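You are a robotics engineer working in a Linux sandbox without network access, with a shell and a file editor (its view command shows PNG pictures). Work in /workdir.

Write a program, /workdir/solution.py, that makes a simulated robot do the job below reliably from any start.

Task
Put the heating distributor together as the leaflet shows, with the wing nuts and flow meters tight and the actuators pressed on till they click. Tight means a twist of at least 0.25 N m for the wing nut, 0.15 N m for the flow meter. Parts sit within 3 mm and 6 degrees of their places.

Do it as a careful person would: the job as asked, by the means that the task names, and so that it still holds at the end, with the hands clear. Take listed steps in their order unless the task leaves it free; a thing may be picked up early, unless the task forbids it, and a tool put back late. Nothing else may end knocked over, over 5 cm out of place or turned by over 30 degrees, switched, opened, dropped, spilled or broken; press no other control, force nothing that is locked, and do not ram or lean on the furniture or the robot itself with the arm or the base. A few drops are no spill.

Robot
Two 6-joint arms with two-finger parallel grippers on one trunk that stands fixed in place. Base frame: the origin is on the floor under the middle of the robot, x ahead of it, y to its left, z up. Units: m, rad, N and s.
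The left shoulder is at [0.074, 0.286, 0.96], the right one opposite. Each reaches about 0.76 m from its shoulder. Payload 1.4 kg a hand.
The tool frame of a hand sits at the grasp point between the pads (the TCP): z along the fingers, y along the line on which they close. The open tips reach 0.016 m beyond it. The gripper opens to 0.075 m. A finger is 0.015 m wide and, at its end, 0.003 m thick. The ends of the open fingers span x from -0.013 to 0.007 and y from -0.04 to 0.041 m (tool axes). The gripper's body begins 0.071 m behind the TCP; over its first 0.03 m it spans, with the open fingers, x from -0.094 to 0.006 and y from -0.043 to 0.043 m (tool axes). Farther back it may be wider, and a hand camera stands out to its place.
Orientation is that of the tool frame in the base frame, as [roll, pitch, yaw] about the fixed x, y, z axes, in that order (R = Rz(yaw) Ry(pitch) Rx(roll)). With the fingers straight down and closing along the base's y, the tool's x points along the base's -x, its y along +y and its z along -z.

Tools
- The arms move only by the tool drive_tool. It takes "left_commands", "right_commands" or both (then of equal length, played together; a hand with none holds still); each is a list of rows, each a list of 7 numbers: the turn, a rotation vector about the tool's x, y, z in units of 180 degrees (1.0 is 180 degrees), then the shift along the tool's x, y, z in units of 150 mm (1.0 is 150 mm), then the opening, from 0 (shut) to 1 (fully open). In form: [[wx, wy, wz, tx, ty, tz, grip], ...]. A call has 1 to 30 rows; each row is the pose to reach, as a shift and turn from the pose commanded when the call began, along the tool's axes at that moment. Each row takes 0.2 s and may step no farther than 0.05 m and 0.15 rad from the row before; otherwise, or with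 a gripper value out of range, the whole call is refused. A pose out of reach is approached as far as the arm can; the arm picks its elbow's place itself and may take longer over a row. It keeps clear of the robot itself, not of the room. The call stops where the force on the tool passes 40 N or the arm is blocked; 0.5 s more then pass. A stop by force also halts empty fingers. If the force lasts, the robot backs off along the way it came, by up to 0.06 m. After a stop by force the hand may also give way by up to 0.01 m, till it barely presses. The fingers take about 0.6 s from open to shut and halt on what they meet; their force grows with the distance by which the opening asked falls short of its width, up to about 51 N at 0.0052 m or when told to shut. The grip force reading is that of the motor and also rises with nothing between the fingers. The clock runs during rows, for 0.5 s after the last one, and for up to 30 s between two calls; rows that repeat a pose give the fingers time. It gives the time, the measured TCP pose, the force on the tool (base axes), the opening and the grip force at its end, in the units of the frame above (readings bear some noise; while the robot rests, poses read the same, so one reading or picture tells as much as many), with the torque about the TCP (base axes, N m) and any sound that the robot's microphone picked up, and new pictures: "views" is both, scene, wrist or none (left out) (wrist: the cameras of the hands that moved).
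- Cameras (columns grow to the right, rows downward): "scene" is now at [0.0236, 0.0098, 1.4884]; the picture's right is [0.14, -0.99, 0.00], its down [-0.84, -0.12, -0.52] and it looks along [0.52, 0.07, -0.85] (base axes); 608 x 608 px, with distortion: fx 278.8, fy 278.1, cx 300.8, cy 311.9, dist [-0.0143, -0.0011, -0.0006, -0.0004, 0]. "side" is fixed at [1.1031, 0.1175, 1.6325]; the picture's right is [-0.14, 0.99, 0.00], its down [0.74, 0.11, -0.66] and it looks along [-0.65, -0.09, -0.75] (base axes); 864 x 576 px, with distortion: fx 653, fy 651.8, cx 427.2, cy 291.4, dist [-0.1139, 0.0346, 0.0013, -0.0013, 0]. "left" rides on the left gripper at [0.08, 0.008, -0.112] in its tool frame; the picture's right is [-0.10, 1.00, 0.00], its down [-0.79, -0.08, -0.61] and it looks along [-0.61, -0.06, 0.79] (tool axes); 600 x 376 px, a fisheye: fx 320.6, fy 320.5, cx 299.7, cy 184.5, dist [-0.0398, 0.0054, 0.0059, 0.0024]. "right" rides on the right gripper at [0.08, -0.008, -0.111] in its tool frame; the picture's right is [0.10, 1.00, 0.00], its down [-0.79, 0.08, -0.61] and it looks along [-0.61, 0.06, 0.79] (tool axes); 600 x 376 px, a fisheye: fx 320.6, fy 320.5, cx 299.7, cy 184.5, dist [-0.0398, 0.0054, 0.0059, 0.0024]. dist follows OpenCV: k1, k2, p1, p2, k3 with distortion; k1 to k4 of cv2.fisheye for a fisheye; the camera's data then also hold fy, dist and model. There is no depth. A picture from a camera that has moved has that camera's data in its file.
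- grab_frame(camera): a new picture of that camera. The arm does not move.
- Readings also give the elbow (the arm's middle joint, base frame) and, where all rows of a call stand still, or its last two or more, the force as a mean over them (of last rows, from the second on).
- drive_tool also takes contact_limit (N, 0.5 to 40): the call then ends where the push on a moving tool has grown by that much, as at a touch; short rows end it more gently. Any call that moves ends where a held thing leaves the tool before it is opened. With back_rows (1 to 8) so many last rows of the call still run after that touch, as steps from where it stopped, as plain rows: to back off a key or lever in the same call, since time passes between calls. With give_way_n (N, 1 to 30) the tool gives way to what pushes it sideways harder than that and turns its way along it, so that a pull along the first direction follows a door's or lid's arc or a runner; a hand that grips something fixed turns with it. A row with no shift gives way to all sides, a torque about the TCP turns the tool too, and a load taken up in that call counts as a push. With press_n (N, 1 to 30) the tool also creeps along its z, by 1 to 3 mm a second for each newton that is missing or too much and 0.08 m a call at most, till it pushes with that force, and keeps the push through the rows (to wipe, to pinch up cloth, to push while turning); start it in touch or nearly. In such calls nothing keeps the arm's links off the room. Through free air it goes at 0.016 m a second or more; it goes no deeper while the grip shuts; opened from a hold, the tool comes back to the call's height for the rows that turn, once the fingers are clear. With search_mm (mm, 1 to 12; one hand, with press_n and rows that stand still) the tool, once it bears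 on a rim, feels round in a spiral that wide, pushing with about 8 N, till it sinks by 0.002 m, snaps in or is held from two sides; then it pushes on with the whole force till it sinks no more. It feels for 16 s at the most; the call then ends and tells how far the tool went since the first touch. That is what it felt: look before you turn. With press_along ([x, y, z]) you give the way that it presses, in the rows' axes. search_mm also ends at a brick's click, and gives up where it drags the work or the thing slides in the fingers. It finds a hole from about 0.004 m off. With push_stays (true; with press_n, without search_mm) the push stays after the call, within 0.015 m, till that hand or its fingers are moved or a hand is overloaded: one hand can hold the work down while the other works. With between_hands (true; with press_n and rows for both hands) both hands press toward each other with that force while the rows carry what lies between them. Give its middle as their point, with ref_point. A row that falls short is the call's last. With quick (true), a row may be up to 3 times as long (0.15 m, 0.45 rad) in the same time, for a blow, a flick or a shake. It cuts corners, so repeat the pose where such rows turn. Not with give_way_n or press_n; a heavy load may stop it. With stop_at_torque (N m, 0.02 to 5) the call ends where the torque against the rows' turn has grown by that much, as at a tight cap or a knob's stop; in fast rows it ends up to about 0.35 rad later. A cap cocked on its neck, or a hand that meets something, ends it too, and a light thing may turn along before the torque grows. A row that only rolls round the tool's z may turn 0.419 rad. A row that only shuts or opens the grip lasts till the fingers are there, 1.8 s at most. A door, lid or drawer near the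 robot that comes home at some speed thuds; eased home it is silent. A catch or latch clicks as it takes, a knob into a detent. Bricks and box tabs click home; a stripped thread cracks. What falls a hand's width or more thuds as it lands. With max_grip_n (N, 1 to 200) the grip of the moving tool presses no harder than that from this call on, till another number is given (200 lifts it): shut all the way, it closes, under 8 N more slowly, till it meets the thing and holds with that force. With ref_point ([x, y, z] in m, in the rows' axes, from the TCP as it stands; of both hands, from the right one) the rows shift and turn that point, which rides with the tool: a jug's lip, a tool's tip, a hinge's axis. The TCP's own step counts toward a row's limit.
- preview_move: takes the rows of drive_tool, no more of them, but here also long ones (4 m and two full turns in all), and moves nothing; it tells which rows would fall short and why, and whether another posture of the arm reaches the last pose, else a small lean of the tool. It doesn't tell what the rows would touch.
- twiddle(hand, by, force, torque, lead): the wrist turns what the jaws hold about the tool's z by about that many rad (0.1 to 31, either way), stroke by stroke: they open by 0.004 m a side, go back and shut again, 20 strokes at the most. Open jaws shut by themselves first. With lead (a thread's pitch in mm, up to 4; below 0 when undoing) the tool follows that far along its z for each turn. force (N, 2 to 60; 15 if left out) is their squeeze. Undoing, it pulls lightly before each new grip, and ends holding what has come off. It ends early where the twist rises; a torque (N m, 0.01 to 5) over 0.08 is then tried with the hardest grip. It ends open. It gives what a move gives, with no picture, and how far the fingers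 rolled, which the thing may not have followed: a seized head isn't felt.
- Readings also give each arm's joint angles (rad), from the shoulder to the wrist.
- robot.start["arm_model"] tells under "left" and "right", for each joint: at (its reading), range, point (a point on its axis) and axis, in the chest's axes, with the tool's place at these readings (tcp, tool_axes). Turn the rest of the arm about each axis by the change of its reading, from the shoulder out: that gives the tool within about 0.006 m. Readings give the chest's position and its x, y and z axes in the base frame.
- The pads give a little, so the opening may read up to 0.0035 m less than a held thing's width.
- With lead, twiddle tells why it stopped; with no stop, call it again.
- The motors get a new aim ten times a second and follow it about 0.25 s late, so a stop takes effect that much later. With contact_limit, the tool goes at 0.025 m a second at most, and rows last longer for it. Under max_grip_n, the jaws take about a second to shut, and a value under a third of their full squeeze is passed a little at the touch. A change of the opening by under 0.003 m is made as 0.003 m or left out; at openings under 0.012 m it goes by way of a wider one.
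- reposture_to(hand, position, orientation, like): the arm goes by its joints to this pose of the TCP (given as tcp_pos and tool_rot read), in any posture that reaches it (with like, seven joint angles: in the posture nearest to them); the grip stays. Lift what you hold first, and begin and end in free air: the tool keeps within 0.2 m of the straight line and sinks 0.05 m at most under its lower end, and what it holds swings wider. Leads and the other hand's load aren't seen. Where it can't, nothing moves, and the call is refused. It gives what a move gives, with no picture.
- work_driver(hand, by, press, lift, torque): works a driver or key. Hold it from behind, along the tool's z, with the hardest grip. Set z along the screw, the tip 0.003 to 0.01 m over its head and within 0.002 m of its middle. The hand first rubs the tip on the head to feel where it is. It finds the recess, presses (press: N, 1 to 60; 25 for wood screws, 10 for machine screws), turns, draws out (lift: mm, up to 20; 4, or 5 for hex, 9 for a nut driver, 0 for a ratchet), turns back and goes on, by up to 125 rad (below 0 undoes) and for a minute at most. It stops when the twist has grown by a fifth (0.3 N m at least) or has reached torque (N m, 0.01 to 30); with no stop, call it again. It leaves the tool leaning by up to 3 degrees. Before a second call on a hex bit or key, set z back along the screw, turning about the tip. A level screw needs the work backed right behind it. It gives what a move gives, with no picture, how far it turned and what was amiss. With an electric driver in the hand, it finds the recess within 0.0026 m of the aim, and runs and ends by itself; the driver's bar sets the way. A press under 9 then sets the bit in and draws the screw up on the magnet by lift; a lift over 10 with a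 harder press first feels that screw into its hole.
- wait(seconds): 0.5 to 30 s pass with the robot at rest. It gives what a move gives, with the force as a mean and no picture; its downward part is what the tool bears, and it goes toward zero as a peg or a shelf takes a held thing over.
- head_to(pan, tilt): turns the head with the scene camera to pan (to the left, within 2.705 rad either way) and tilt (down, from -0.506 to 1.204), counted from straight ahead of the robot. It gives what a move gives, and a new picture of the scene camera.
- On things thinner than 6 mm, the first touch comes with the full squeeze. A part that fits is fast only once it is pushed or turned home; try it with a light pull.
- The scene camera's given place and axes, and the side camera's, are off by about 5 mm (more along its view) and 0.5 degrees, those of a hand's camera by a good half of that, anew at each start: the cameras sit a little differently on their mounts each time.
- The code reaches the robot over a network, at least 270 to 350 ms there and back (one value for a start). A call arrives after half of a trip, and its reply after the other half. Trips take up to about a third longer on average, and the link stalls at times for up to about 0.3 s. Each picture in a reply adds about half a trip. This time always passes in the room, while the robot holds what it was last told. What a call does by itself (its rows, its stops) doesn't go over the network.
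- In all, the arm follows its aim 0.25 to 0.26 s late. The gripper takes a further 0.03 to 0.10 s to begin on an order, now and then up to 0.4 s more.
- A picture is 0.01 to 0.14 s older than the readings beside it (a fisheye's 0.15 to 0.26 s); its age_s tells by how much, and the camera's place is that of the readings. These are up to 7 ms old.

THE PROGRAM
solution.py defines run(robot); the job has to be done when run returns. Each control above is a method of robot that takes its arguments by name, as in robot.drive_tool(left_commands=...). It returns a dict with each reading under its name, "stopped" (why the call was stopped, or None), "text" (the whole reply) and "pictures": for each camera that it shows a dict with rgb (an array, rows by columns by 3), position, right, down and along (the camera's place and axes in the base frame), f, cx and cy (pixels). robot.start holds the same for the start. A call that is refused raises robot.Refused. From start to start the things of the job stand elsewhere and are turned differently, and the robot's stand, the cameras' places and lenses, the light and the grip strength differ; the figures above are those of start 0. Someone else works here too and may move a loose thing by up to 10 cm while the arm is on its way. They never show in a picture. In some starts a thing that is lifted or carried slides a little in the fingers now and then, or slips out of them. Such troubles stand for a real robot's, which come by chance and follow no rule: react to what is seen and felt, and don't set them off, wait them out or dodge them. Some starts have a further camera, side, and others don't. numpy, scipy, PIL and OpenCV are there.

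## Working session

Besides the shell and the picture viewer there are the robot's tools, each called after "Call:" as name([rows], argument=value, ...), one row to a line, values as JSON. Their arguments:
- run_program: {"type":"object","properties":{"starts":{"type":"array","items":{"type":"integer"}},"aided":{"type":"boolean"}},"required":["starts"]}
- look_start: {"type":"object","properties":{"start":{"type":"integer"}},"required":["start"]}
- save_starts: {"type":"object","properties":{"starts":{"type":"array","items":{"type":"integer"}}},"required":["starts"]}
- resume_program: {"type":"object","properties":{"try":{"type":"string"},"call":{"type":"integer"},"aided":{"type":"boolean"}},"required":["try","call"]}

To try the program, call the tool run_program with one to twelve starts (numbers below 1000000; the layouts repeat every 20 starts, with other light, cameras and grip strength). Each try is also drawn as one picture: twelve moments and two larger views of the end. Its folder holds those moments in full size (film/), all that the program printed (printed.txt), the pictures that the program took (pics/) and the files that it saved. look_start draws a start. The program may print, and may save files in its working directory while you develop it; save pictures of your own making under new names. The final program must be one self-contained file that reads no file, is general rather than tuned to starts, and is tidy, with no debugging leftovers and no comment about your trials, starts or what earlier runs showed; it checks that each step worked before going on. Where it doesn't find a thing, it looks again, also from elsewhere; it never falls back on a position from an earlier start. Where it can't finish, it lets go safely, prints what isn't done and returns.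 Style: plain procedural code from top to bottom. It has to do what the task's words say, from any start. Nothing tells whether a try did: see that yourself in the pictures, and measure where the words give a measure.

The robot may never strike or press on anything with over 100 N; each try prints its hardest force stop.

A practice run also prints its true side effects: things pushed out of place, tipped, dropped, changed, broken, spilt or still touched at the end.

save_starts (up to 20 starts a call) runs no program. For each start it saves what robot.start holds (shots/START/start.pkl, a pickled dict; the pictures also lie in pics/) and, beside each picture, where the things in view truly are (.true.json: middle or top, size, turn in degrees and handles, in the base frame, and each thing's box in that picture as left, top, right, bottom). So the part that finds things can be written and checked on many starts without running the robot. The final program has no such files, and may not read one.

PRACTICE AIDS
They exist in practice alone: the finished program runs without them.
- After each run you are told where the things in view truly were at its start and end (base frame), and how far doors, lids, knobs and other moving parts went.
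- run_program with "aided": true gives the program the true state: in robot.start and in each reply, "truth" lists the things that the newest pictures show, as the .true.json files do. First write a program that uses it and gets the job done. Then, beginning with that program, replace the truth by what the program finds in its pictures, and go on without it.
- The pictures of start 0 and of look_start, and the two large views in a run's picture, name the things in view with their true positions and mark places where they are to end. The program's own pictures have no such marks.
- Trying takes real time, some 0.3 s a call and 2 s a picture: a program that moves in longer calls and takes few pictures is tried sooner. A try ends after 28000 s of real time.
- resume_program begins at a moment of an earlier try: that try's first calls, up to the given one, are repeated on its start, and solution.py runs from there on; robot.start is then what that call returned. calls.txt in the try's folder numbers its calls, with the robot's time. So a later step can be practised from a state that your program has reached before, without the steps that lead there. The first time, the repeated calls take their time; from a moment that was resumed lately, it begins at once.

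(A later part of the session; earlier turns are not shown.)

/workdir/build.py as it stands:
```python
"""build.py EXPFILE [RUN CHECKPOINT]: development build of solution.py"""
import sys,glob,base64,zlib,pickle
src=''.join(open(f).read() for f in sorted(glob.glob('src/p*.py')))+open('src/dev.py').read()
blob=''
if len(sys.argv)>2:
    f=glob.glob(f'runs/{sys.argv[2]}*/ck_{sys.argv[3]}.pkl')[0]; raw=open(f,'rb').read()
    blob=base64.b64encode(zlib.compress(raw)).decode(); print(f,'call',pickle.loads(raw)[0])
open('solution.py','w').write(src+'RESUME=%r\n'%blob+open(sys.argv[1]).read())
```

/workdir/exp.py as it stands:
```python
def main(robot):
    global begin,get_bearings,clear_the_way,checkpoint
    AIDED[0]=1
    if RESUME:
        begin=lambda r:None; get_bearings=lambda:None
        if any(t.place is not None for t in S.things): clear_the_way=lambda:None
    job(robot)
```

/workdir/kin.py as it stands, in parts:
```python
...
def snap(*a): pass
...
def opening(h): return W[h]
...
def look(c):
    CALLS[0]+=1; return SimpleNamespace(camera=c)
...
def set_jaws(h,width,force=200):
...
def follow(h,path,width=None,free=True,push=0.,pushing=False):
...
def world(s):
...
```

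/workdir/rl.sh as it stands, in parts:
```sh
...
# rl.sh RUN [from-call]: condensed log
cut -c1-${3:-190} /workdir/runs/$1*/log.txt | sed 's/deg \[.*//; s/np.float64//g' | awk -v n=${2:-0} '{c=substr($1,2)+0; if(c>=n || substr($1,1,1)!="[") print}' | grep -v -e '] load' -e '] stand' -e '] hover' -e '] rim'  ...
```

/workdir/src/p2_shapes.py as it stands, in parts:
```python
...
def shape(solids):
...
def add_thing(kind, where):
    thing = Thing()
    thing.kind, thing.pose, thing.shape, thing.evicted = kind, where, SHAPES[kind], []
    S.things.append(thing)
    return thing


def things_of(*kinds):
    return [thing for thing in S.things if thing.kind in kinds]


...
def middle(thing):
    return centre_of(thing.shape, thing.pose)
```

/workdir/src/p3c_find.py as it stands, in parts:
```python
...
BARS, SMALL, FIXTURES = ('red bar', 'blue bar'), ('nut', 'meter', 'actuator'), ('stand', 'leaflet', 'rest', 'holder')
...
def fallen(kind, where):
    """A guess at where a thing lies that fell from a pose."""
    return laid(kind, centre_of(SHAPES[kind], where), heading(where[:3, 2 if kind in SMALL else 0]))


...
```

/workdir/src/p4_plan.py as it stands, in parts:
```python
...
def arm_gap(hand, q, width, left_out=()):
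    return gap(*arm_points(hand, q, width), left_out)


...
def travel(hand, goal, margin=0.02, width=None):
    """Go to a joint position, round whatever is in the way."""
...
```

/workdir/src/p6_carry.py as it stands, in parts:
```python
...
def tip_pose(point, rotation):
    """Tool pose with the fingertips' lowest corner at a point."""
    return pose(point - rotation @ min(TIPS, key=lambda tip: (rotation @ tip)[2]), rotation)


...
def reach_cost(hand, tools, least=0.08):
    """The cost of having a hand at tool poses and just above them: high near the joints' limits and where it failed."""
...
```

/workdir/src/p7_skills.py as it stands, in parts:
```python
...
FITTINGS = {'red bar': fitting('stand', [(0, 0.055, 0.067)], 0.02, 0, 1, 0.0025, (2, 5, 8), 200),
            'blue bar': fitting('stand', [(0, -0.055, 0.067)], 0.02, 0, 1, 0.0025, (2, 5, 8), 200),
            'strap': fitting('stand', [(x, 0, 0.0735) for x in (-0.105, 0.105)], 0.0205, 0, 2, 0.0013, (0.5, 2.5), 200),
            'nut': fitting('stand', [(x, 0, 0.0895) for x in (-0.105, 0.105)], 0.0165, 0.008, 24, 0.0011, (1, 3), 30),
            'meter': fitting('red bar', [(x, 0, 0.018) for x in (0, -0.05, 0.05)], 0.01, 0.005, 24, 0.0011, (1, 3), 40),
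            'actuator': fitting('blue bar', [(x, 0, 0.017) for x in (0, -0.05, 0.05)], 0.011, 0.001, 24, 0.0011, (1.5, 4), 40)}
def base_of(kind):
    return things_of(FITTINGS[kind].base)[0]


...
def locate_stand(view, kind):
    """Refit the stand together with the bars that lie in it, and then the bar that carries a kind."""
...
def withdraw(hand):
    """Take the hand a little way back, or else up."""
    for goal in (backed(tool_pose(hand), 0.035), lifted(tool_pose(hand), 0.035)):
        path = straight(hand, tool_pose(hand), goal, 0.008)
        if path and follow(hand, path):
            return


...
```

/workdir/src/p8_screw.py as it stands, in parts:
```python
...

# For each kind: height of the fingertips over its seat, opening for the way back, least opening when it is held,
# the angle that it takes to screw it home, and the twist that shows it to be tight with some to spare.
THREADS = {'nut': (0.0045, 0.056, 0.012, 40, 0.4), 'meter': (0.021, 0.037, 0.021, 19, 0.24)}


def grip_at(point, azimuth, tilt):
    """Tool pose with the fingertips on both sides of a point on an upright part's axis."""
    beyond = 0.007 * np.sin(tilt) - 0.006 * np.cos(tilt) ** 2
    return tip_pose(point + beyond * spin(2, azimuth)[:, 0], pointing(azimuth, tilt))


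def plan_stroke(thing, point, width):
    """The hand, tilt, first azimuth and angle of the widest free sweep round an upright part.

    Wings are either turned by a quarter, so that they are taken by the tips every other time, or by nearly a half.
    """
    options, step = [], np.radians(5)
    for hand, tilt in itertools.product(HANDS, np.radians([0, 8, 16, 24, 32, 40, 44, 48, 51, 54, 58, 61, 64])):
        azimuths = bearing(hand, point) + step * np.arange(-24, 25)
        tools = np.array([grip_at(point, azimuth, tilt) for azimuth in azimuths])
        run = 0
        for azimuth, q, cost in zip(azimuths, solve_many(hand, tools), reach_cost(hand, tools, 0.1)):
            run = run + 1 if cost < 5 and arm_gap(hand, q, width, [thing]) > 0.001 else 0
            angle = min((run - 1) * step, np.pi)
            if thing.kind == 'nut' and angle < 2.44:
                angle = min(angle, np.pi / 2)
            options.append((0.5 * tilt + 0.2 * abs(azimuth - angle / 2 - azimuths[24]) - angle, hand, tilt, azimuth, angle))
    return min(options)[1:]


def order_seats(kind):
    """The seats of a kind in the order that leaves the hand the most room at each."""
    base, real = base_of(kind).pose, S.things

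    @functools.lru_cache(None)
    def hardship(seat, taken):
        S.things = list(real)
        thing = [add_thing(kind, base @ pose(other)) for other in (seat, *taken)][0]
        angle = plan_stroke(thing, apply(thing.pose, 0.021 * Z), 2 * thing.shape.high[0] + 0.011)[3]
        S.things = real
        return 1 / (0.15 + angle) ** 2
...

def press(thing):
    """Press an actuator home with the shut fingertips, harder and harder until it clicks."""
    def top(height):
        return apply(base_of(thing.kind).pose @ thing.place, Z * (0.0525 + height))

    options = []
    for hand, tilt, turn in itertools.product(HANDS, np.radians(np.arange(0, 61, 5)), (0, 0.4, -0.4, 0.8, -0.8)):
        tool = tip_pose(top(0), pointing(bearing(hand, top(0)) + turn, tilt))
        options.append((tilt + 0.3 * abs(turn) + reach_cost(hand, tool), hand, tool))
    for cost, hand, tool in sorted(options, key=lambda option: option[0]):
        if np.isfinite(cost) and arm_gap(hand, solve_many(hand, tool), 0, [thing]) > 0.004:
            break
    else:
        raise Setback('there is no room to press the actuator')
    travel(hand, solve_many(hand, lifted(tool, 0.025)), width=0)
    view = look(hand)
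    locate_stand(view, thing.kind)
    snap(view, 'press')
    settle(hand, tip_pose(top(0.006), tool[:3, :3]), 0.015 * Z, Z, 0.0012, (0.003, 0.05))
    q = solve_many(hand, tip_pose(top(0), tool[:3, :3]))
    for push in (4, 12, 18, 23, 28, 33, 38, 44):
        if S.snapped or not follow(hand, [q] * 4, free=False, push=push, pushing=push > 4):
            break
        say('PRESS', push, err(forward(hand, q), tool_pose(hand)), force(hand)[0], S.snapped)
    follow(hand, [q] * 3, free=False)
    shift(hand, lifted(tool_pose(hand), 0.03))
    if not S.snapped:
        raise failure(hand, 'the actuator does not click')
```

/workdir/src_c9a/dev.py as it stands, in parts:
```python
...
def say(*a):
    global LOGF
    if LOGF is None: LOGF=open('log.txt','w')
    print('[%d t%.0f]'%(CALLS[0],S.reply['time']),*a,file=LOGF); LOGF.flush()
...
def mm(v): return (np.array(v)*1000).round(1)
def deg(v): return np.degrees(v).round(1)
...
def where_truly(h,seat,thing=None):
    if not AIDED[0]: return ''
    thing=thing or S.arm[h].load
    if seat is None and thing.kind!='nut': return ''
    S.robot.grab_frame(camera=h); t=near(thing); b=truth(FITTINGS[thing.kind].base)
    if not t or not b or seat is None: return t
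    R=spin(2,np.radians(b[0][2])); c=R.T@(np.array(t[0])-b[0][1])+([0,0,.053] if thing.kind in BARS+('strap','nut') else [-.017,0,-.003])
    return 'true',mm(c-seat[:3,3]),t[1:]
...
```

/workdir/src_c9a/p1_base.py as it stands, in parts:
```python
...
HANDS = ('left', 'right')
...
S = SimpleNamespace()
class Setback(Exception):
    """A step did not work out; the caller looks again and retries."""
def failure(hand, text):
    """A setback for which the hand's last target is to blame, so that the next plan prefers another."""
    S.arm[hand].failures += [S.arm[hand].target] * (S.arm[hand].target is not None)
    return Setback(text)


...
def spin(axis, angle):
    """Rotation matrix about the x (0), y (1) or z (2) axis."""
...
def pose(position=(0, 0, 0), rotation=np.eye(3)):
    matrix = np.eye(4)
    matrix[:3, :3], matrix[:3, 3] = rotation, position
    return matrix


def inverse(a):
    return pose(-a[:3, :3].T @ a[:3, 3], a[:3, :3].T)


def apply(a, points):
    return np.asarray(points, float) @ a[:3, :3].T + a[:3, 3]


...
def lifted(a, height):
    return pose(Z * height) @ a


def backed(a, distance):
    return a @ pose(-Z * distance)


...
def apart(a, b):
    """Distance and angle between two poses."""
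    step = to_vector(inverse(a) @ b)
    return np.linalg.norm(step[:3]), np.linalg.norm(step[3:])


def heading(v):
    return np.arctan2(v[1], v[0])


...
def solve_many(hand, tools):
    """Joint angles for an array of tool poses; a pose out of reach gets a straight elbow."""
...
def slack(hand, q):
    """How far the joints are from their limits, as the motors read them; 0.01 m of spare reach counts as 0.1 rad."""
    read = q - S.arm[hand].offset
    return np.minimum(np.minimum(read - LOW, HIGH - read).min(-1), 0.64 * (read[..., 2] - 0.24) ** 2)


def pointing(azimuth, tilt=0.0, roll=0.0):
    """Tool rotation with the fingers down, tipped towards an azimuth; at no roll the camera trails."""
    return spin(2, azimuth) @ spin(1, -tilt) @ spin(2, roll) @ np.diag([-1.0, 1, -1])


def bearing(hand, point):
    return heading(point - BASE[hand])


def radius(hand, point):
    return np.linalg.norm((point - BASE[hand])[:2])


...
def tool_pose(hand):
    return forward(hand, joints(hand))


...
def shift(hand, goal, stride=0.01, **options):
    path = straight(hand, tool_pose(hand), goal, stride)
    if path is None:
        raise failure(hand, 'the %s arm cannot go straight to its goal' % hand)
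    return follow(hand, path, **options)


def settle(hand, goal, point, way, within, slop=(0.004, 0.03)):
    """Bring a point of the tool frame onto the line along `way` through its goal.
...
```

```bash
cd /workdir && cat kin.py | cut -c1-220; cat kin.sh
```

```text
"""kinematic harness: kin.py LAYOUTS"""
exec(open("off.py").read())
import json
def tr(s):
    th={}
    for f in sorted(glob.glob(f'shots/{s}/pics/*.true.json')):
        for t in json.load(open(f))['things']: th[(t['name'],tuple(t['centre']))]=t
    return list(th.values())
Q={}; W={}; V=[0]
def say(*a):
    if V[0] or a[0] in('plan','SETBACK','drag','aside','stroke plan','HIT'): print('  [%d %.0fs]'%(CALLS[0],time.process_time()-T0[0]),*a,flush=True)
    if a[0]=='SETBACK': raise Quit()
T0=[0]
def snap(*a): pass
def checkpoint(*a): pass
def joints(h): return Q[h].copy()
def opening(h): return W[h]
def take_over(h): pass
def near(t): return ''
def force(h): return '',''
real_look=look
def look(c):
    CALLS[0]+=1; return SimpleNamespace(camera=c)
def track(v,t): return True
def locate(v,t): t.seen=.2; return True
def observe(*a): pass
def in_sight(*a): return 1
def locate_stand(v,k): put_in_place(FITTINGS)
def locate_load(v): a=S.arm[v.camera]; a.load.pose=tool_pose(v.camera)@a.hold
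def check_place(h,t): pass
def set_jaws(h,width,force=200):
    CALLS[0]+=1; S.arm[h].width=width; T=inverse(tool_pose(h)); w=width
    if width<W[h]+1e-6 and W[h]>0:
        if S.arm[h].load: w=W[h]
        else:
            if PICK[0]: w=max(w,PICK[1])
            for t in things_of(*THREADS):
                if t.place is not None and not t.done: w=max(w,.02 if t.kind=='nut' else .026)
    W[h]=w
PICK=[None,0]; real_pick=pick
def pick(plan,t):
    PICK[:]=t,plan.grasp.width; real_pick(plan,t); PICK[0]=None
def follow(h,path,width=None,free=True,push=0.,pushing=False):
    CALLS[0]+=1+len(path)//30
    if width is not None and abs(width-S.arm[h].width)>.001: set_jaws(h,width); CALLS[0]-=1
    m=min(slack(h,q) for q in path)
    if m<.0: say('HIT','limit',round(m,3),[f.name for f in traceback.extract_stack()[-5:-1]])
    Q[h]=np.array(path[-1]); S.snapped|=np.max(push)>20
    tight=any(t.kind in THREADS and not t.done and t.turned>THREADS[t.kind][3] for t in S.things)
    S.reply[h+'_wrist_torque']=[0,0,.08+.6*tight]
    return True
def world(s):
    st=pickle.load(open(f'shots/{s}/start.pkl','rb'))
    robot=SimpleNamespace(start=st,Refused=KeyError,grab_frame=lambda camera:st)
    begin(robot); CALLS[0]=0; T0[0]=time.process_time()
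    for h in HANDS: Q[h]=PARKED[h].copy(); W[h]=.075
    map_table(real_look('scene')); S.clutter=np.ones_like(S.table); S.bare=S.clutter
    T=tr(s)
    for t in T:
        k=NAMES.get(t['name']); c=np.array(t['centre']); yaw=np.radians(t['yaw']); R=spin(2,yaw); flat=pose([c[0],c[1],TABLE],R)
        if k in('stand','strap','holder','rest'): add_thing(k,flat)
        elif t['name']=='distributor leaflet': add_thing('leaflet',flat@pose((0,-.095,0)))
    if not things_of('rest'):
        t=[t for t in T if t['name']=='red flow bar'][0]; R=spin(2,np.radians(t['yaw'])); add_thing('rest',levelled(pose(t['centre']+R@[.017,.044,0],R)))
    for t in T:
        k=NAMES.get(t['name']); c=np.array(t['centre']); yaw=np.radians(t['yaw'])
        if k in BARS: add_thing(k,laid(k,c,yaw,0 if t['tilt']<45 else SIDE[0]))
        elif k in SMALL: add_thing(k,laid(k,c,yaw-np.pi/2))
    st=things_of('stand')[0].pose; H=pickle.load(open('d2.pkl','rb'))
    if s+100 in H:
        d=dict(H[s+100][1]); S.table=H[s+100][0]
        add_thing('leaflet',d['leaflet']); things_of('rest')[0].pose=d['rest']
        if s in(12,15): things_of('blue bar')[0].pose=dict(pickle.load(open('ds.pkl','rb'))[s+100])['blue bar']
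        if not things_of('holder'): add_thing('holder',d['holder'])
    else: add_thing('leaflet',pose(st[:3,3]+[.15,0,0],spin(2,-np.pi/2)))
    for t in S.things: t.seen=.2
SIDE=[1]
COL=[(150,190,220),(160,160,160),(40,170,200),(30,30,200),(200,90,30),(250,250,250),(190,190,190),(110,160,210),(230,220,200),(60,60,60)]
def top(title='',extra=(),k=600):
    im=np.full((int(.75*k),int(1.3*k),3),40,np.uint8); px=lambda p:np.stack([(.8-p[...,1])*k,(.9-p[...,0])*k],-1)
    g=np.stack(np.meshgrid(.8-np.arange(im.shape[1])/k,.9-np.arange(im.shape[0])/k)[::-1],-1); im[on_map(S.table,g)>0]=(90,120,140)
    tris=[(tri[:,2].mean(),px(tri),t.kind) for t in S.things for tri in apply(t.pose,t.shape.triangles)]+[(tri[:,2].mean(),px(tri),'') for f,P in extra for tri in apply(P,f.triangles)]
    for z,p,kd in sorted(tris,key=lambda e:e[0]):
        c=np.array({'red bar':COL[3],'blue bar':COL[4],'meter':(80,80,255),'actuator':COL[5],'nut':(0,255,0),'strap':COL[1],'':COL[9]}.get(kd,COL[7]))*min(1,.75+4*(z-TABLE))
        cv2.fillConvexPoly(im,(p*8).astype(np.int32),c.tolist(),cv2.LINE_AA,3)
    for h in HANDS:
        for r in(.5,.7): cv2.circle(im,tuple(px(BASE[h]).astype(int)),int(r*k),(0,200,200))
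    return label(im,title)
class Quit(Exception): pass
def blockers(h,g,th,P,w):
    tool=P@g.tool; out={}
    for stage in (tool,backed(tool,.02),backed(tool,.04),lifted(tool,.018),lifted(tool,.035)):
        q=solve_many(h,stage); pts,room=arm_points(h,q,min(.075,w))
        d={'joint':slack(h,q)-.03,'table':(pts[:,2]-room).min()-TABLE+.002,'trunk':spare(TRUNK,pts,room+.012)}
        for t in S.things:
            if t is not th: d[t.kind]=min(d.get(t.kind,1),spare(t.shape,apply(inverse(t.pose),pts),room))
        for k,v in d.items(): out[k]=min(out.get(k,1),v)
    k=min(out,key=out.get); return out[k],k
def why(th,goals):
    where=settled(th.kind,th.pose); po=posture_of(th.kind,where)
    for name,P,fam in(('start',[where],[po if th.kind in SMALL else 0]),('goal',goals,[0,1] if th.kind in SMALL else [0])):
        R=[(*blockers(h,g,th,p,g.width+(.011 if name=='start' else .008)),h,tilts(p@g.tool),g.width) for h in HANDS for f in fam for g in grasps(th.kind,f) for p in P[::3] if (g.fits or name=='start') and np.isfinite(rea
        R.sort(reverse=True); c=middle(th) if name=='start' else P[0][:3,3]
        print('   WHY',th.kind,name,c[:2].round(2),'r%.2f'%min(radius(h,c) for h in HANDS),len(R),sum(r[0]>=0 for r in R),[('%.1f'%(1000*r[0]),*r[1:]) for r in R[:2]])
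real_free_up=free_up; FU=[0]
def free_up(t):
    FU[0]+=1
    if FU[0]==1: why(t,goals_for(t.kind))
    if FU[0]>3: raise Quit()
    real_free_up(t)
real_fit_one=fit_one
def fit_one(k): FU[0]=0; real_fit_one(k)
def get_bearings(): pass
if __name__=='__main__':
    V[0]='v' in sys.argv
    for s in [int(a) for a in sys.argv[1:] if a!='v']:
        world(s); print('layout',s,{k:len(things_of(k)) for k in KINDS if len(things_of(k))!=KINDS[k][0]})
        b=begin; begin=lambda r:None
        try: job(S.robot)
        except Quit: print('  QUIT'); cv2.imwrite(f'v/k{s}.png',top(s))
        except Exception: print('EXC',traceback.extract_tb(sys.exc_info()[2])[-2:],sys.exc_info()[1])
        begin=b; print('  end',CALLS[0],'calls %.0f s'%(time.process_time()-T0[0]),flush=True)
#!/bin/bash
export OMP_NUM_THREADS=1; cd /workdir
timeout 560 python3 kin.py 0 2 4 6 8 10 12 14 16 18 > t1.txt 2>&1 &
timeout 560 python3 kin.py 1 3 5 7 9 11 13 15 17 19 > t2.txt 2>&1; wait
cat t1.txt t2.txt | grep -v -E -e 'plan [a-z ]* [123]  ' -e 'stroke plan' -e 'WHY.*goal' -e 'plan.* rough' | cut -c1-${1:-150} | sed 's/^ *1 //' | head -${2:-70}
```

```bash
cd /workdir && cat > s1.py <<'E'
import sys; A=sys.argv[1:]; sys.argv=sys.argv[:1]
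exec(open('kin.py').read().split("if __name__")[0])
def furnish():
    st=things_of('stand')[0]
    S.things=things_of('stand','leaflet','holder','rest')
    for k in BARS+('strap',):
        for seat in FITTINGS[k].seats: t=add_thing(k,st.pose@pose(seat)); t.place=pose(seat)
    return st
for s in map(int,A):
    world(s); st=furnish()
    for seat in FITTINGS['nut'].seats:
        p=apply(st.pose,np.array(seat)+.0045*Z)
        for hand in HANDS:
            if min(radius(h,p) for h in HANDS)<.57 or radius(hand,p)>.72: continue
            print('L',s,hand,p[:2].round(3),'r %.3f'%radius(hand,p),'strap dir',deg((heading(st.pose[:3,1])-bearing(hand,p)+np.pi/2)%np.pi-np.pi/2))
            for tilt in range(70,30,-3):
                row=''
                for a in range(-100,101,5):
                    q=solve_many(hand,grip_at(p,bearing(hand,p)+np.radians(a),np.radians(tilt))); sl=slack(hand,q)
                    row+=' ' if sl<.04 else 'x' if arm_gap(hand,q,.056)<.001 else '#' if sl>.1 else '+'
                print('%2d|%s|'%(tilt,row))
E
OMP_NUM_THREADS=1 python3 s1.py 4 7 16 | head -100
```

```text
L 4 left [0.667 0.156] r 0.624 strap dir -76.7
70|        ######xxxxxxxxx#xxxxxxxx#        |
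67|        ######xxxxxxxxx#xxxxxxxx#        |
64|        +######xxxxxxxx#xxxxxxxx+        |
61|         ######xxxxxxxx#xxxxxxxx         |
58|         +#####xxxxxxx##xxxxxxx+         |
55|          ######xxxxxx##xxxxxx#          |
52|          +######xxxxx###xxxxx+          |
49|           ###################           |
46|           +#################+           |
43|            +###############+            |
40|              +###########+              |
37|                +#######+                |
34|                                         |
31|                                         |
L 7 left [0.637 0.003] r 0.649 strap dir 38.2
70|         x#xxxxxxxx#############         |
67|         x#xxxxxxxx############+         |
64|          #xxxxxxxx############          |
61|          +xxxxxxxx###########+          |
58|           xxxxxxx############           |
55|           xxxxxx############+           |
52|            xxxxx###########+            |
49|             +#############+             |
46|              +###########+              |
43|                ++#####++                |
40|                                         |
37|                                         |
34|                                         |
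31|                                         |
L 7 right [0.637 0.003] r 0.652 strap dir -16.7
70|         +#####################+         |
67|          #####################          |
64|          #####################          |
61|          +###################+          |
58|           ###################           |
55|            #################            |
52|            +###############+            |
49|             +#############+             |
46|               +#########+               |
43|                 ++###++                 |
40|                                         |
37|                                         |
34|                                         |
31|                                         |
L 16 left [0.629 0.026] r 0.632 strap dir 19.7
70|        xxxxxxx#################+        |
67|         xxxxxx#################         |
64|         xxxxxx#################         |
61|         xxxxxx################+         |
58|          xxxxx################          |
55|          xxx#################+          |
52|           xx#################           |
49|           +#################+           |
46|            +###############+            |
43|             +#############+             |
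40|               +#########+               |
37|                  +++++                  |
34|                                         |
31|                                         |
L 16 right [0.629 0.026] r 0.656 strap dir -35.8
70|         +#####################+         |
67|          #####################          |
64|          +###################+          |
61|           ###################           |
58|           +#################+           |
55|            #################            |
52|             ###############             |
49|              #############              |
46|               +#########+               |
43|                  +++++                  |
40|                                         |
37|                                         |
34|                                         |
31|                                         |
L 16 left [0.651 0.234] r 0.595 strap dir 0.3
70|       #######################xxxx       |
67|       #######################xxxx       |
64|       +######################xxxx       |
61|       +######################xxxx       |
58|        ######################xxx        |
55|        ########################x        |
52|        +#######################x        |
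49|         #######################         |
46|         #######################         |
43|         +#####################+         |
40|          +###################+          |
37|           +#################+           |
34|            +###############+            |
31|              ++#########++              |
```

```bash
cd /workdir && cat > s2.py <<'E'
exec(open('s1.py').read().split("for s in map")[0])
def grip2(point,az,tilt,lean):
    c=point+.005*Z
    return pose(c,spin(2,az)@spin(0,lean)@spin(2,-az))@pose(-c)@grip_at(point,az,tilt)
for s in map(int,A):
    world(s); st=furnish()
    for seat in FITTINGS['nut'].seats:
      for h0 in (.0045,.0075):
        p=apply(st.pose,np.array(seat)+h0*Z)
        for hand in HANDS:
            if min(radius(h,p) for h in HANDS)<.6 or radius(hand,p)>.72: continue
            print('L',s,hand,h0,'r %.3f'%radius(hand,p))
            for leans in ((0,),(0,6,-6),(0,6,-6,12,-12)):
                row=''
                for a in range(-100,101,5):
                    best=-1
                    for tilt in range(66,30,-3):
                        for lean in leans:
                            q=solve_many(hand,grip2(p,bearing(hand,p)+np.radians(a),np.radians(tilt),np.radians(lean))); sl=slack(hand,q)
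                            if sl>max(.04,best) and arm_gap(hand,q,.056)>.001: best=sl
                        if best>.1: break
                    row+=' ' if best<.04 else '#' if best>.1 else '+'
                print('%2d|%s|'%(max(leans),row))
E
OMP_NUM_THREADS=1 python3 s2.py 4 7 | head -60
```

```text
L 4 left 0.0045 r 0.624
 0|        +######################++        |
 6|        #########################        |
12|       ###########################       |
L 4 left 0.0075 r 0.624
 0|        +######################++        |
 6|        #########################        |
12|       ###########################       |
L 7 left 0.0045 r 0.649
 0|          # +##################          |
 6|          ######################         |
12|          #######################        |
L 7 right 0.0045 r 0.652
 0|          #####################          |
 6|         #######################         |
12|        ########################         |
L 7 left 0.0075 r 0.649
 0|          # +##################          |
 6|          ######################         |
12|          #######################        |
L 7 right 0.0075 r 0.652
 0|          #####################          |
 6|         #######################         |
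12|        ########################         |
```

```bash
cd /workdir && cp -r src src_c10a && python3 - <<'E'
s=open('src/p8_screw.py').read()
a=s.index('# For each kind: height of the fingertips'); b=s.index('def press(')
new='''# For each kind: height of the fingertips over its seat, opening for the way back, least opening when it is held,
# the angle that it takes to screw it home, the twist that shows it to be tight with some to spare,
# and the squeeze while it runs free and at the end.
THREADS = {'nut': (0.0045, 0.056, 0.012, 40, 0.4, (16, 45)), 'meter': (0.021, 0.037, 0.021, 19, 0.24, (25, 25))}
STEP = np.radians(5)
TILTS = np.radians([0, 8, 16, 24, 32, 40, 44, 48, 51, 54, 58, 61, 64])


def grip_at(azimuth, tilt, lean):
    """Tool pose with the fingertips on both sides of the z axis, down to the origin."""
    beyond = 0.007 * np.sin(tilt) - 0.006 * np.cos(tilt) ** 2
    return pose(0.005 * Z, spin(2, azimuth) @ spin(0, lean)) @ tip_pose(np.array([beyond, 0, -0.005]), pointing(0, tilt))


def sweeps(thing, point, width, hand, lean, least):
    """Free clockwise sweeps round an upright part, each with a cost. The tilt may change on the way round a nut."""
    runs, found = {}, []
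    for turn in STEP * np.arange(24, -25, -1):
        tools = np.array([grip_at(bearing(hand, point) + turn, tilt, lean * turn) for tilt in TILTS])
        before, runs = runs, {}
        for k in np.nonzero(reach_cost(hand, pose(point) @ tools, least) < 5)[0]:
            if arm_gap(hand, solve_many(hand, pose(point) @ tools[k]), width, [thing]) > 0.001:
                run = max((before.get(j, []) for j in ((k, k - 1, k + 1) if thing.kind == 'nut' else (k,))), key=len)
                runs[k] = run[-36:] + [(TILTS[k], tools[k])]
                tilts, angle = [tilt for tilt, _ in runs[k]], STEP * (len(runs[k]) - 1)
                cost = 0.5 * np.mean(tilts) + 0.4 * np.abs(np.diff(tilts)).sum() + 0.2 * abs(turn + angle / 2) - angle
                found.append((cost, hand, np.array([tool for _, tool in runs[k]])))
    return found


def plan_stroke(thing, point, width):
    """The hand and the tool poses, taken from a point on a part's axis, of the best stroke.

    Wings need well over a quarter turn, or the jaws would push them back as they shut; the hand may lean for that.
    """
    options = [(1.0, None, [])]
    for lean, least in ((0, 0.1), (-0.12, 0.05)):
        if not lean or thing.kind == 'nut' and STEP * len(min(options, key=lambda option: option[0])[2]) < 2.2:
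            options += [option for hand in HANDS for option in sweeps(thing, point, width, hand, lean, least)]
    return min(options, key=lambda option: option[0])[1:]


def order_seats(kind):
    """The seats of a kind in the order that leaves the hand the most room at each."""
    base, real = base_of(kind).pose, S.things

    @functools.lru_cache(None)
    def hardship(seat, taken):
        S.things = list(real)
        thing = [add_thing(kind, base @ pose(other)) for other in (seat, *taken)][0]
        stroke = plan_stroke(thing, apply(thing.pose, 0.021 * Z), 2 * thing.shape.high[0] + 0.011)[1]
        S.things = real
        return 1 / (0.07 + STEP * len(stroke)) ** 2

    return min(itertools.permutations(FITTINGS[kind].seats),
               key=lambda order: sum(hardship(seat, frozenset(order[:k])) for k, seat in enumerate(order)))


def swing(hand, tools, last, width, push=0.0):
    """Set the jaws, then carry the hand along a stroke, from where it is to one of its poses."""
    for _ in range(2):
        first = np.argmin([apart(tool, tool_pose(hand))[1] for tool in tools])
        way = np.linspace(first, last, abs(last - first) + 1).round().astype(int)
        if follow(hand, solve_many(hand, tools[way[first != last:]]), width, width > 0, push):
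            break


def screw(thing):
    """Turn a part that sits on its thread, stroke by stroke, until the twist shows it to be tight.

    The jaws bring a wing nut into line as they shut, which takes it on to the next half turn.
    """
    height, width, least, home, tight, squeezes = THREADS[thing.kind]
    rest, winged = FITTINGS[thing.kind].rest, thing.kind == 'nut'
    seat = lifted(thing.place, -rest)
    hand, stroke = plan_stroke(thing, apply(base_of(thing.kind).pose @ seat, Z * height), width)
    if STEP * len(stroke) < (1.1 if winged else 0.3):
        raise Setback('there is no room to turn the ' + thing.kind)
    say('stroke plan', thing.kind, hand, deg(STEP * (len(stroke) - 1)), [tilts(tool)[:2] for tool in stroke[::4]], deg(np.arcsin(stroke[0][2, 1])))

    def tools():
        risen = rest * max(0, 1 - thing.turned / (0.6 * home))
        return pose(apply(base_of(thing.kind).pose @ seat, Z * (height + risen))) @ stroke

    travel(hand, solve_many(hand, backed(tools()[len(stroke) // 2], 0.04)), width=width)
    locate_stand(look(hand), thing.kind)
    shift(hand, tools()[len(stroke) // 2], 0.006)
    askew = np.arcsin(np.clip(stroke[:-3, :3, 1] @ thing.pose[:3, 0], -1, 1))
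    at = np.argmax(np.cos(2 * askew) + 2 * np.cos(4 * askew)) if winged and not thing.turned else 0
    twists, signs, misses, stiff, limit = [], 0, 0, 0, thing.turned + 3 * home
    while signs < 2 and misses < 3 and stiff < 12 and thing.turned < limit:
        swing(hand, tools(), at, width)
        if not twists or misses:
            view = look(hand)
            locate_stand(view, thing.kind)
            snap(view, 'stroke')
        settle(hand, tools()[at], 0.01 * Z, Z, 0.002, (0.0025, 0.06))
        set_jaws(hand, 0, squeezes[stiff > 0])
        held = opening(hand)
        misses = misses + 1 if held < least else 0
        while at < len(stroke) - 1 and signs < 2 and opening(hand) > least:
            left = len(stroke) - 1 - at
            at += round(left / np.ceil(left / (4 if stiff else 12 if thing.turned > 0.8 * home else 18)))
            swing(hand, tools(), at, 0, 1.0)
            twists.append(S.reply[hand + '_wrist_torque'][2])
            rise = twists[-1] - np.clip(np.median(twists[:8]), 0, 0.25)
            say('STROKE', thing.kind, deg(thing.turned), at, held, opening(hand), 'twist', twists[-1], 'stiff', stiff, 'az', deg(heading(tool_pose(hand)[:3, 1])) - 90, 'astray', mm((inverse(tools()[at]) @ tool_pose(hand))[:3, 3]), where_truly(hand, None, thing) if stiff or at == len(stroke) - 1 else '')
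            signs = signs + 1 + (rise > 1.5 * tight) if rise > tight * max(0.72, 1 - 0.04 * stiff) else max(0, signs - 0.25)
            if not stiff and thing.turned > 0.6 * home and (rise > tight / 3 or least + 0.005 < opening(hand) < 0.035 and winged):
                stiff = 1
                set_jaws(hand, 0, squeezes[1])
        set_jaws(hand, 0, squeezes[stiff > 0])
        thing.turned += (np.pi if winged else STEP * (len(stroke) - 1)) * (not misses)
        at, stiff = 0, stiff + (stiff > 0)
    set_jaws(hand, width)
    withdraw(hand)
    if misses == 3:
        thing.place, thing.pose, thing.seen, thing.turned = None, fallen(thing.kind, thing.pose), 1.0, 0
    if signs < 2:
        raise failure(hand, 'the %s does not come tight' % thing.kind)
    thing.place = seat


'''
open('src/p8_screw.py','w').write(s[:a]+new+s[b:])
E
cat > s3.py <<'E'
exec(open('s1.py').read().split("for s in map")[0])
for s in map(int,A):
    world(s); st=furnish()
    for seat in FITTINGS['nut'].seats:
        th=add_thing('nut',st.pose@pose(seat)); t0=time.process_time()
        h,stroke=plan_stroke(th,apply(th.pose,.0045*Z),.056)
        print(s,h,'r %.3f'%radius(h,middle(th)),round(deg(STEP*(len(stroke)-1))),' '.join(tilts(t).split('/')[0] for t in stroke[::2]),'lean',deg(np.arcsin(stroke[0][2,1])),'%.1fs'%(time.process_time()-t0))
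E
python3 build.py exp.py; head -c 300 off.py; OMP_NUM_THREADS=1 python3 s3.py 4 7 16 15 19 12 0 | head -60
```

```text
"""offline helpers: import * gives the program's namespace plus stored views"""
import glob,pickle
for _f in sorted(glob.glob('src/p*.py'))+['src/dev.py']: exec(compile(open(_f).read(),_f,'exec'))
S.balance={}
def load_ck(run,name): unpack(open(glob.glob(f'runs/{run}*/ck_{name}.pkl')[0],'rb').read()4 left r 0.624 120 58 51 48 51 51 51 51 51 51 58 58 58 58 lean -7.2 0.6s
4 left r 0.422 180 0 0 0 0 0 0 0 0 0 0 0 0 0 0 0 0 0 0 0 lean 0.0 0.8s
7 left r 0.545 140 48 48 48 48 48 48 48 48 48 48 48 48 48 48 48 lean 0.0 0.3s
7 right r 0.652 110 64 64 64 64 64 64 64 64 64 64 64 64 lean -6.6 0.6s
16 left r 0.632 110 61 54 51 51 51 51 51 51 51 51 51 51 lean -7.2 0.7s
16 left r 0.595 130 48 48 48 48 48 48 48 48 48 48 48 48 48 48 lean -7.8 0.6s
15 left r 0.566 130 51 51 51 51 51 51 51 51 51 51 51 51 51 51 lean 0.0 0.3s
15 left r 0.560 135 64 58 51 48 48 48 48 48 48 48 48 48 48 48 lean 0.0 0.5s
19 left r 0.537 140 44 44 44 44 44 44 44 44 44 44 44 44 44 44 44 lean 0.0 0.3s
19 right r 0.611 120 64 64 64 64 64 64 64 64 64 64 64 64 64 lean 0.0 0.9s
12 left r 0.367 180 0 0 0 0 0 0 0 0 0 0 0 0 0 0 0 0 0 0 0 lean 0.0 0.8s
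12 left r 0.562 130 51 51 51 51 51 51 51 51 51 51 51 51 51 51 lean 0.0 0.4s
0 left r 0.499 160 16 16 16 16 16 16 16 16 16 16 16 16 16 16 16 16 16 lean 0.0 0.5s
0 right r 0.544 140 48 48 48 48 48 48 48 48 48 48 48 48 48 48 48 lean 0.0 0.6s
```

```bash
cd /workdir && grep -n -E 'PECK nut|SETBACK|plan nut|laid|>>' runs/043_start4/log.txt | sed 's/np.float64//g' | cut -c1-200 | awk 'NR>0' | head -70
```

```text
27:[81 t233] laid ([0.605, -0.264, 0.753], -151.0, 90)
35:[100 t280] laid ([0.365, 0.016, 0.753], -177.0, 90)
66:[149 t401] SETBACK the left arm cannot go straight to its goal
67:[150 t401]    >> drive_tool {} stopped in row 30 (left hand): the arm was blocked; the commanded pose is now the measured one | stops so far: 1
68:[151 t411] SETBACK the left arm was stopped on its way
71:[158 t430] laid ([0.465, 0.336, 0.778], -177.0, 0)
148:[259 t620] plan nut right 2  0.041 [ 0.  8. 17.] 0.0 15/23 -> 46/84 [ 0.3956 -0.1025  0.744 ] 9.6
155:[289 t689] laid ([0.392, -0.106, 0.751], 104.0, 0)
158:[291 t695] plan nut left 1  0.016 [ 2. -0. 19.] 0.0 20/58 -> 20/58 [0.457  0.1577 0.837 ] 4.1
178:[326 t764] PECK nut 0 [-0. -0.] [0.4 0.3] False 0.4 ('true', array([-5. , -4. , 25.5]), (-140.0, 18))
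184:[335 t778] PECK nut 1 [-0.9 -0.9] [-1.4 -0.7] False -4.0 ('true', array([-2. , -3. , 21.5]), (-141.0, 21))
190:[341 t788] PECK nut 2 [-0.  -0.9] [ 0.2 -0.9] False -4.0 ('true', array([-5. , -5. , 21.5]), (-159.0, 39))
199:[352 t804] PECK nut 3 [1.2 1.5] [0.8 1.2] False -4.0 ('true', array([-5. , -5. , 21.5]), (-159.0, 38))
205:[360 t816] PECK nut 4 [-0.9  0.6] [-1.4  0.4] False -4.2 ('true', array([-5. , -5. , 21.5]), (-159.0, 38))
211:[369 t830] PECK nut 5 [-1.2 -2.1] [-1.4 -1.6] False -2.8 ('true', array([-7. , -6. , 22.5]), (-158.0, 38))
220:[383 t851] PECK nut 6 [2.1 1.2] [2.1 1.7] False 3.5 ('true', array([-4. , -3. , 29.5]), (-160.0, 38))
229:[398 t874] PECK nut 7 [ 1.8 -0. ] [2.1 0.3] False 3.9 ('true', array([-5. , -6. , 21.5]), (-159.0, 41))
235:[405 t885] PECK nut 8 [-0.3  1.5] [-0.3  1.7] False 3.1 ('true', array([-5. , -2. , 29.5]), (-161.0, 41))
244:[413 t896] PECK nut 9 [-0.  -1.8] [-0.1 -2.2] False -5.2 ('true', array([-5. , -6. , 21.5]), (-159.0, 41))
253:[427 t917] PECK nut 10 [-2.4 -2.1] [-2.6 -1.9] False -4.9 ('true', array([-6. , -7. , 21.5]), (-160.0, 42))
262:[434 t928] PECK nut 11 [ 1.2 -0.9] [ 1.2 -1.3] False -5.2 ('true', array([-5. , -6. , 21.5]), (-160.0, 42))
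271:[448 t948] PECK nut 12 [1.2 2.7] [1.4 2.7] False 2.9 ('true', array([-4. , -1. , 29.5]), (-160.0, 41))
280:[459 t965] PECK nut 13 [-0.3 -0. ] [-0.1 -0.4] True -6.1 ('true', array([-5. , -6. , 21.5]), (-159.0, 40))
281:[462 t971] stroke plan nut left 0.0 90.0 180.0
289:[493 t1055] SETBACK the nut does not come tight
290:[493 t1055] plan nut right 2  0.041 [-0.  8. 21.] -0.0 45/83 -> 31/8 [ 0.3977 -0.0987  0.742 ] 9.9
296:[520 t1114]    >> drive_tool {} stopped in row 6 (right hand): the held thing left the tool; the commanded pose is now the measured one | stops so far: 1
297:[521 t1118] SETBACK the nut slipped from the fingers
299:[525 t1129] plan nut right 2  0.041 [-2.  7. 22.] -0.0 49/87 -> 27/13 [ 0.3987 -0.0577  0.742 ] 9.8
301:[527 t1136] SETBACK the nut is not where it was
303:[529 t1142] plan nut right 2  0.041 [-3.  9. 20.] -0.0 35/72 -> 28/14 [ 0.3975 -0.0556  0.744 ] 10.5
306:[533 t1152] SETBACK the nut is not where it was
308:[536 t1160] plan nut right 2  0.041 [-2.  7. 22.] -0.0 50/87 -> 27/13 [ 0.3987 -0.0577  0.742 ] 12.8
311:[540 t1171] SETBACK the nut is not where it was
314:[545 t1187] plan nut right 2  0.041 [-3.  9. 20.] -0.0 35/72 -> 28/14 [ 0.3975 -0.0556  0.744 ] 14.0
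317:[549 t1197] SETBACK the nut is not where it was
320:[554 t1212] plan nut right 2  0.041 [-2.  7. 22.] -0.0 50/88 -> 27/13 [ 0.3987 -0.0577  0.742 ] 16.0
323:[559 t1225] SETBACK the nut is not where it was
365:[614 t1450] plan nut right 2  0.041 [ 0.  8. 18.] 0.0 45/83 -> 45/83 [ 0.4  -0.1   0.74] 10.4
367:[616 t1458] SETBACK the nut is not where it was
444:[699 t1768] SETBACK the nut is nowhere to be seen
471:[733 t1901] plan nut right 2 rough 0.04 [-1. -7. 17.] 0.0 45/83 -> 45/83 [ 0.4  -0.1   0.74] 16.6
473:[735 t1909] SETBACK the nut is not where it was
493:[762 t2010] plan nut right 3  0.041 [-3.  9. 17.] -0.0 20/58 -> 20/58 [ 0.4053 -0.1892  0.7482] 16.6
500:[787 t2063] laid ([0.397, -0.178, 0.748], -152.0, 90)
502:[789 t2069] plan nut right 2  0.041 [-3.  8. 17.] 0.0 35/5 -> 42/79 [ 0.3977 -0.1013  0.742 ] 9.1
508:[798 t2090] SETBACK the fingers missed the nut
511:[803 t2105] plan nut right 2  0.041 [-0. 13. 16.] -0.0 50/88 -> 39/4 [ 0.3656 -0.0975  0.744 ] 10.8
518:[827 t2156] laid ([0.367, -0.094, 0.751], -125.0, 0)
520:[830 t2164] plan nut left 1  0.016 [ 2. -0. 19.] 0.0 20/58 -> 20/57 [0.4547 0.1581 0.8376] 4.2
533:[859 t2226] PECK nut 0 [-0. -0.] [0.2 0.4] True -7.5 ('true', array([ 0. , -1. , 18.5]), (45.0, 0))
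534:[862 t2232] stroke plan nut left 0.0 90.0 180.0
573:[990 t2589] laid ([0.401, -0.265, 0.76], -90.0, 90)
575:[992 t2592] plan nut right 2  0.041 [-2.  8. 21.] -0.0 45/83 -> 32/8 [ 0.4    -0.1374  0.742 ] 12.1
577:[994 t2600] SETBACK the nut is not where it was
591:[1018 t2693] plan nut right 2  0.016 [ 2. -0. 19.] 0.0 20/58 -> 20/58 [ 0.4  -0.1   0.74] 15.4
593:[1020 t2701] SETBACK the nut is not where it was
656:[1092 t3008] plan nut right 2  0.041 [ 0.  8. 19.] 0.0 40/78 -> 40/78 [ 0.4  -0.1   0.74] 16.5
658:[1094 t3016] SETBACK the nut is not where it was
723:[1169 t3278] laid ([0.609, -0.258, 0.753], -90.0, 90)
726:[1171 t3282] SETBACK there is no way to take the nut
727:[1171 t3282] SETBACK there is no way to take the nut
728:[1171 t3282] SETBACK there is no way to take the nut
729:[1171 t3282] SETBACK there is no way to take the nut
730:[1171 t3282] SETBACK there is no way to take the nut
731:[1171 t3282] SETBACK there is no way to take the nut
732:[1171 t3282] SETBACK there is no way to take the nut
733:[1171 t3282] SETBACK there is no way to take the nut
734:[1171 t3282] SETBACK there is no way to take the nut
```

```bash
cd /workdir && for f in runs/0*/log.txt; do n=$(grep -c '\] closed' $f); s=$(grep -c 'slipped from' $f); [ $n -gt 0 ] && echo -n "$(basename $(dirname $f)):$n/$s "; done; echo; grep -B6 'slipped from' runs/04[0-3]*/log.txt | grep -E 'closed|slipped from|left the tool' | sed 's/runs.//; s/.log.txt//; s/; the commanded.*//; s/>> drive_tool//; s/(\[.*//' | cut -c1-150 | head -60
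```

```text
010_start5:1/0 011_start5:2/0 015_start5:3/0 016_start5:1/0 019_start45:3/0 020_start45:2/0 022_start3:3/0 023_start3:3/0 026_start3:2/0 027_start3:3/0 029_start3:3/0 030_start13:6/0 030_start6:1/0 031_start13:1/0 032_start13:2/0 033_start13:7/0 034_start13:3/0 035_start13:1/0 036_start13:2/1 037_start13:1/0 039_start13:5/0 040_start13:10/1 041_start13:6/0 042_start0:26/1 042_start13:11/2 042_start14:25/2 042_start3:21/0 043_start12:24/0 043_start15:17/3 043_start19:11/1 043_start4:16/1 
040_start13-[133 t317] closed 0.0216 51.5 
040_start13-[134 t317]     {} stopped in row 6 (left hand): the held thing left the tool
040_start13:[135 t320] SETBACK the strap slipped from the fingers
042_start0-[1511 t3335] closed 0.0523 40.1 
042_start0-[1512 t3335]     {} stopped in row 8 (right hand): the held thing left the tool
042_start0:[1513 t3339] SETBACK the actuator slipped from the fingers
042_start13-[532 t1333] closed 0.036 29.5 
042_start13-[533 t1333]     {} stopped in row 4 (left hand): the held thing left the tool
042_start13:[534 t1336] SETBACK the nut slipped from the fingers
042_start13-[602 t1549] closed 0.0369 30.8 
042_start13-[604 t1552]     {} stopped in row 7 (left hand): the held thing left the tool
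042_start13:[605 t1555] SETBACK the nut slipped from the fingers
042_start14-[175 t430] closed 0.0215 50.6 
042_start14-[178 t433]     {} stopped in row 8 (left hand): the held thing left the tool
042_start14:[179 t438] SETBACK the strap slipped from the fingers
042_start14-[1117 t2635] closed 0.0386 40.2 
042_start14-[1118 t2635]     {} stopped in row 8 (right hand): the held thing left the tool
042_start14:[1119 t2639] SETBACK the actuator slipped from the fingers
043_start15-[279 t647] closed 0.0395 29.1 
043_start15-[284 t659]     {} stopped in row 6 (left hand): the held thing left the tool
043_start15:[285 t663] SETBACK the nut slipped from the fingers
043_start15-[1101 t2088] closed 0.0397 29.9 
043_start15-[1105 t2099]     {} stopped in row 5 (left hand): the held thing left the tool
043_start15:[1106 t2102] SETBACK the nut slipped from the fingers
043_start15-[1142 t2188] closed 0.0397 30.0 
043_start15-[1146 t2198]     {} stopped in row 7 (left hand): the held thing left the tool
043_start15:[1147 t2202] SETBACK the nut slipped from the fingers
043_start19-[281 t700] closed 0.0215 57.9 
043_start19-[284 t702]     {} stopped in row 9 (left hand): the held thing left the tool
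043_start19:[285 t707] SETBACK the strap slipped from the fingers
043_start4-[515 t1099] closed 0.0403 27.1 
043_start4-[520 t1114]     {} stopped in row 6 (right hand): the held thing left the tool
043_start4:[521 t1118] SETBACK the nut slipped from the fingers
```

```bash
cd /workdir && sed -n '/^def look(/,/^def /p;/^def pixels/,/^def /p;/^def fit(/,/^def /p;/^def fit_thing/,/^def /p;/^def centred/,$p' src/p3_vision.py | cut -c1-170; sed -n 68,96p src/p5_calib.py
```

```text
def look(camera):
    """A new picture, with the camera's corrected pose."""
    picture = S.robot.grab_frame(camera=camera)['pictures'][camera]
    left, _, right = np.linalg.svd(np.array([picture['right'], picture['down'], picture['along']]).T)
    view = SimpleNamespace(camera=camera, rgb=picture['rgb'], lens=picture, screens=[], match=None,
                           pose=pose(picture['position'], left @ right))
    view.linear = cv2.GaussianBlur((view.rgb.astype(np.float32) / 255) ** 2.2, (0, 0), 0.6)
    if camera in HANDS:
        arm, width = S.arm[camera], round(1000 * opening(camera))
        view.joints = readings(camera) - BACKLASH * arm.side
        view.mount = inverse(as_read(camera, readings(camera))) @ view.pose
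        view.tool = tool_pose(camera)
        view.pose = view.tool @ arm.mount @ view.mount
        view.screens = [(finger_shape(width), view.tool), (palm_shape(width), view.tool)]
    else:
        view.pose = S.head @ view.pose
    return view


def project(view, local):
def pixels(view, points):
    return project(view, apply(inverse(view.pose), points))


def in_frame(view, points, border=5):
def fit(sightings, guess, doubt, reaches=(10, 7, 5, 3, 2, 2)):
    """Refine a pose. A sighting is (view, shape, shape's pose relative to the fitted one, things in the way).

    `doubt` is the spread of the guess along and about its own axes; the whole outline may also look a little fat
    or lean. Gives the pose, the share and number of outline samples that agree, and the pose's covariance.
    """
    where, prior = guess, np.diag(1 / np.square([*doubt, 0.7]))
    for reach in reaches:
        parts = []
        for view, form, relative, others in sightings:
            motion, off, clear = find_edges(view, form, where @ relative, others, reach)
            pull = motion[:, :3] @ relative[:3, :3].T
            turn = motion[:, 3:] @ relative[:3, :3].T + np.cross(relative[:3, 3], pull)
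            parts.append(np.column_stack([pull, turn, np.ones(len(off)), off, clear]))
        parts = np.vstack(parts)
        motion, off, clear = parts[:, :7], parts[:, 7], parts[:, 8]
        step, strayed = np.zeros(7), np.r_[to_vector(inverse(guess) @ where), 0]
        for scale in np.geomspace(reach, max(0.5, reach / 5), 6):
            weight = clear / (1 + ((off - motion @ step) / scale) ** 2) ** 2 / max(1, reach / 3) ** 2
            information = motion.T @ (motion * weight[:, None]) + prior
            step = np.linalg.solve(information, motion.T @ (weight * off) - prior @ strayed)
        where = where @ from_vector(step[:6])
    hits = ((np.abs(off - motion @ step) < 1) & (clear > 0.2)).sum()
    return SimpleNamespace(pose=where, share=hits / max(1, len(off)), hits=hits, spread=np.linalg.inv(information)[:6, :6], fat=step[6])


def scene_around(view, *left_out):
def fit_thing(view, thing, doubt, reaches=(10, 7, 5, 3, 2, 2), guess=None):
    sighting = (view, thing.shape, np.eye(4), scene_around(view, thing))
    return fit([sighting], thing.pose if guess is None else guess, doubt, reaches)


def find_rim(view, where, radius, reach):
def centred(view, kind, where):
    """A strap's outline tells little about its place along its length: shift its pose to where its hole is seen."""
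    if kind != 'strap' or unit(view.pose[:3, 3] - where[:3, 3]) @ where[:3, 2] < 0.35:
        return where
    step, clear = find_rim(view, where @ pose(0.015 * Z), 0.0047, (0.001, 0.016))
    say('rim', mm(step), round(float(clear), 2))
    return where @ pose(step * (clear > (0.38 if abs(step[1]) < 0.004 else 0.45)))


                views.append(view)
                refit_arms(sightings)
        if len(views) < 3:
            raise Setback('the %s camera could not make out the stand' % hand)
        for view in views:
            view.pose = view.mount
        fingers = [(view, view.screens[0][0], np.eye(4), [(view.screens[1][0], np.eye(4))]) for view in views]
        S.arm[hand].mount = inverse(fit(fingers, np.eye(4), [0.002] * 3 + [0.004] * 3, (10, 8, 5, 3, 2, 2)).pose)
        refit_arms(sightings)


def look_at(target, roll, distance):
    """A picture of a place from the nearer hand, or None if it cannot get there."""
    hand = min(HANDS, key=lambda name: radius(name, target))
    for farther, tilt in itertools.product((0, 0.06, 0.14), (0, 0.2, 0.4, 0.6, 0.8)):
        q = viewpoint(hand, target, distance + farther, roll, tilt)
        if q is not None and arm_gap(hand, q, 0.075) > 0.025:
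            travel(hand, q, 0.028, 0.075)
            return look(hand)
    return None


def inspect(thing):
    """Look at a loose thing from close by, from several sides if need be. Returns whether it is there."""
    found = False
    for roll in (0, 1.5, -1.5):
        expected = middle(thing)
        view = look_at(expected, roll, 0.28 if thing.kind in BARS else 0.22)
        if view:
```

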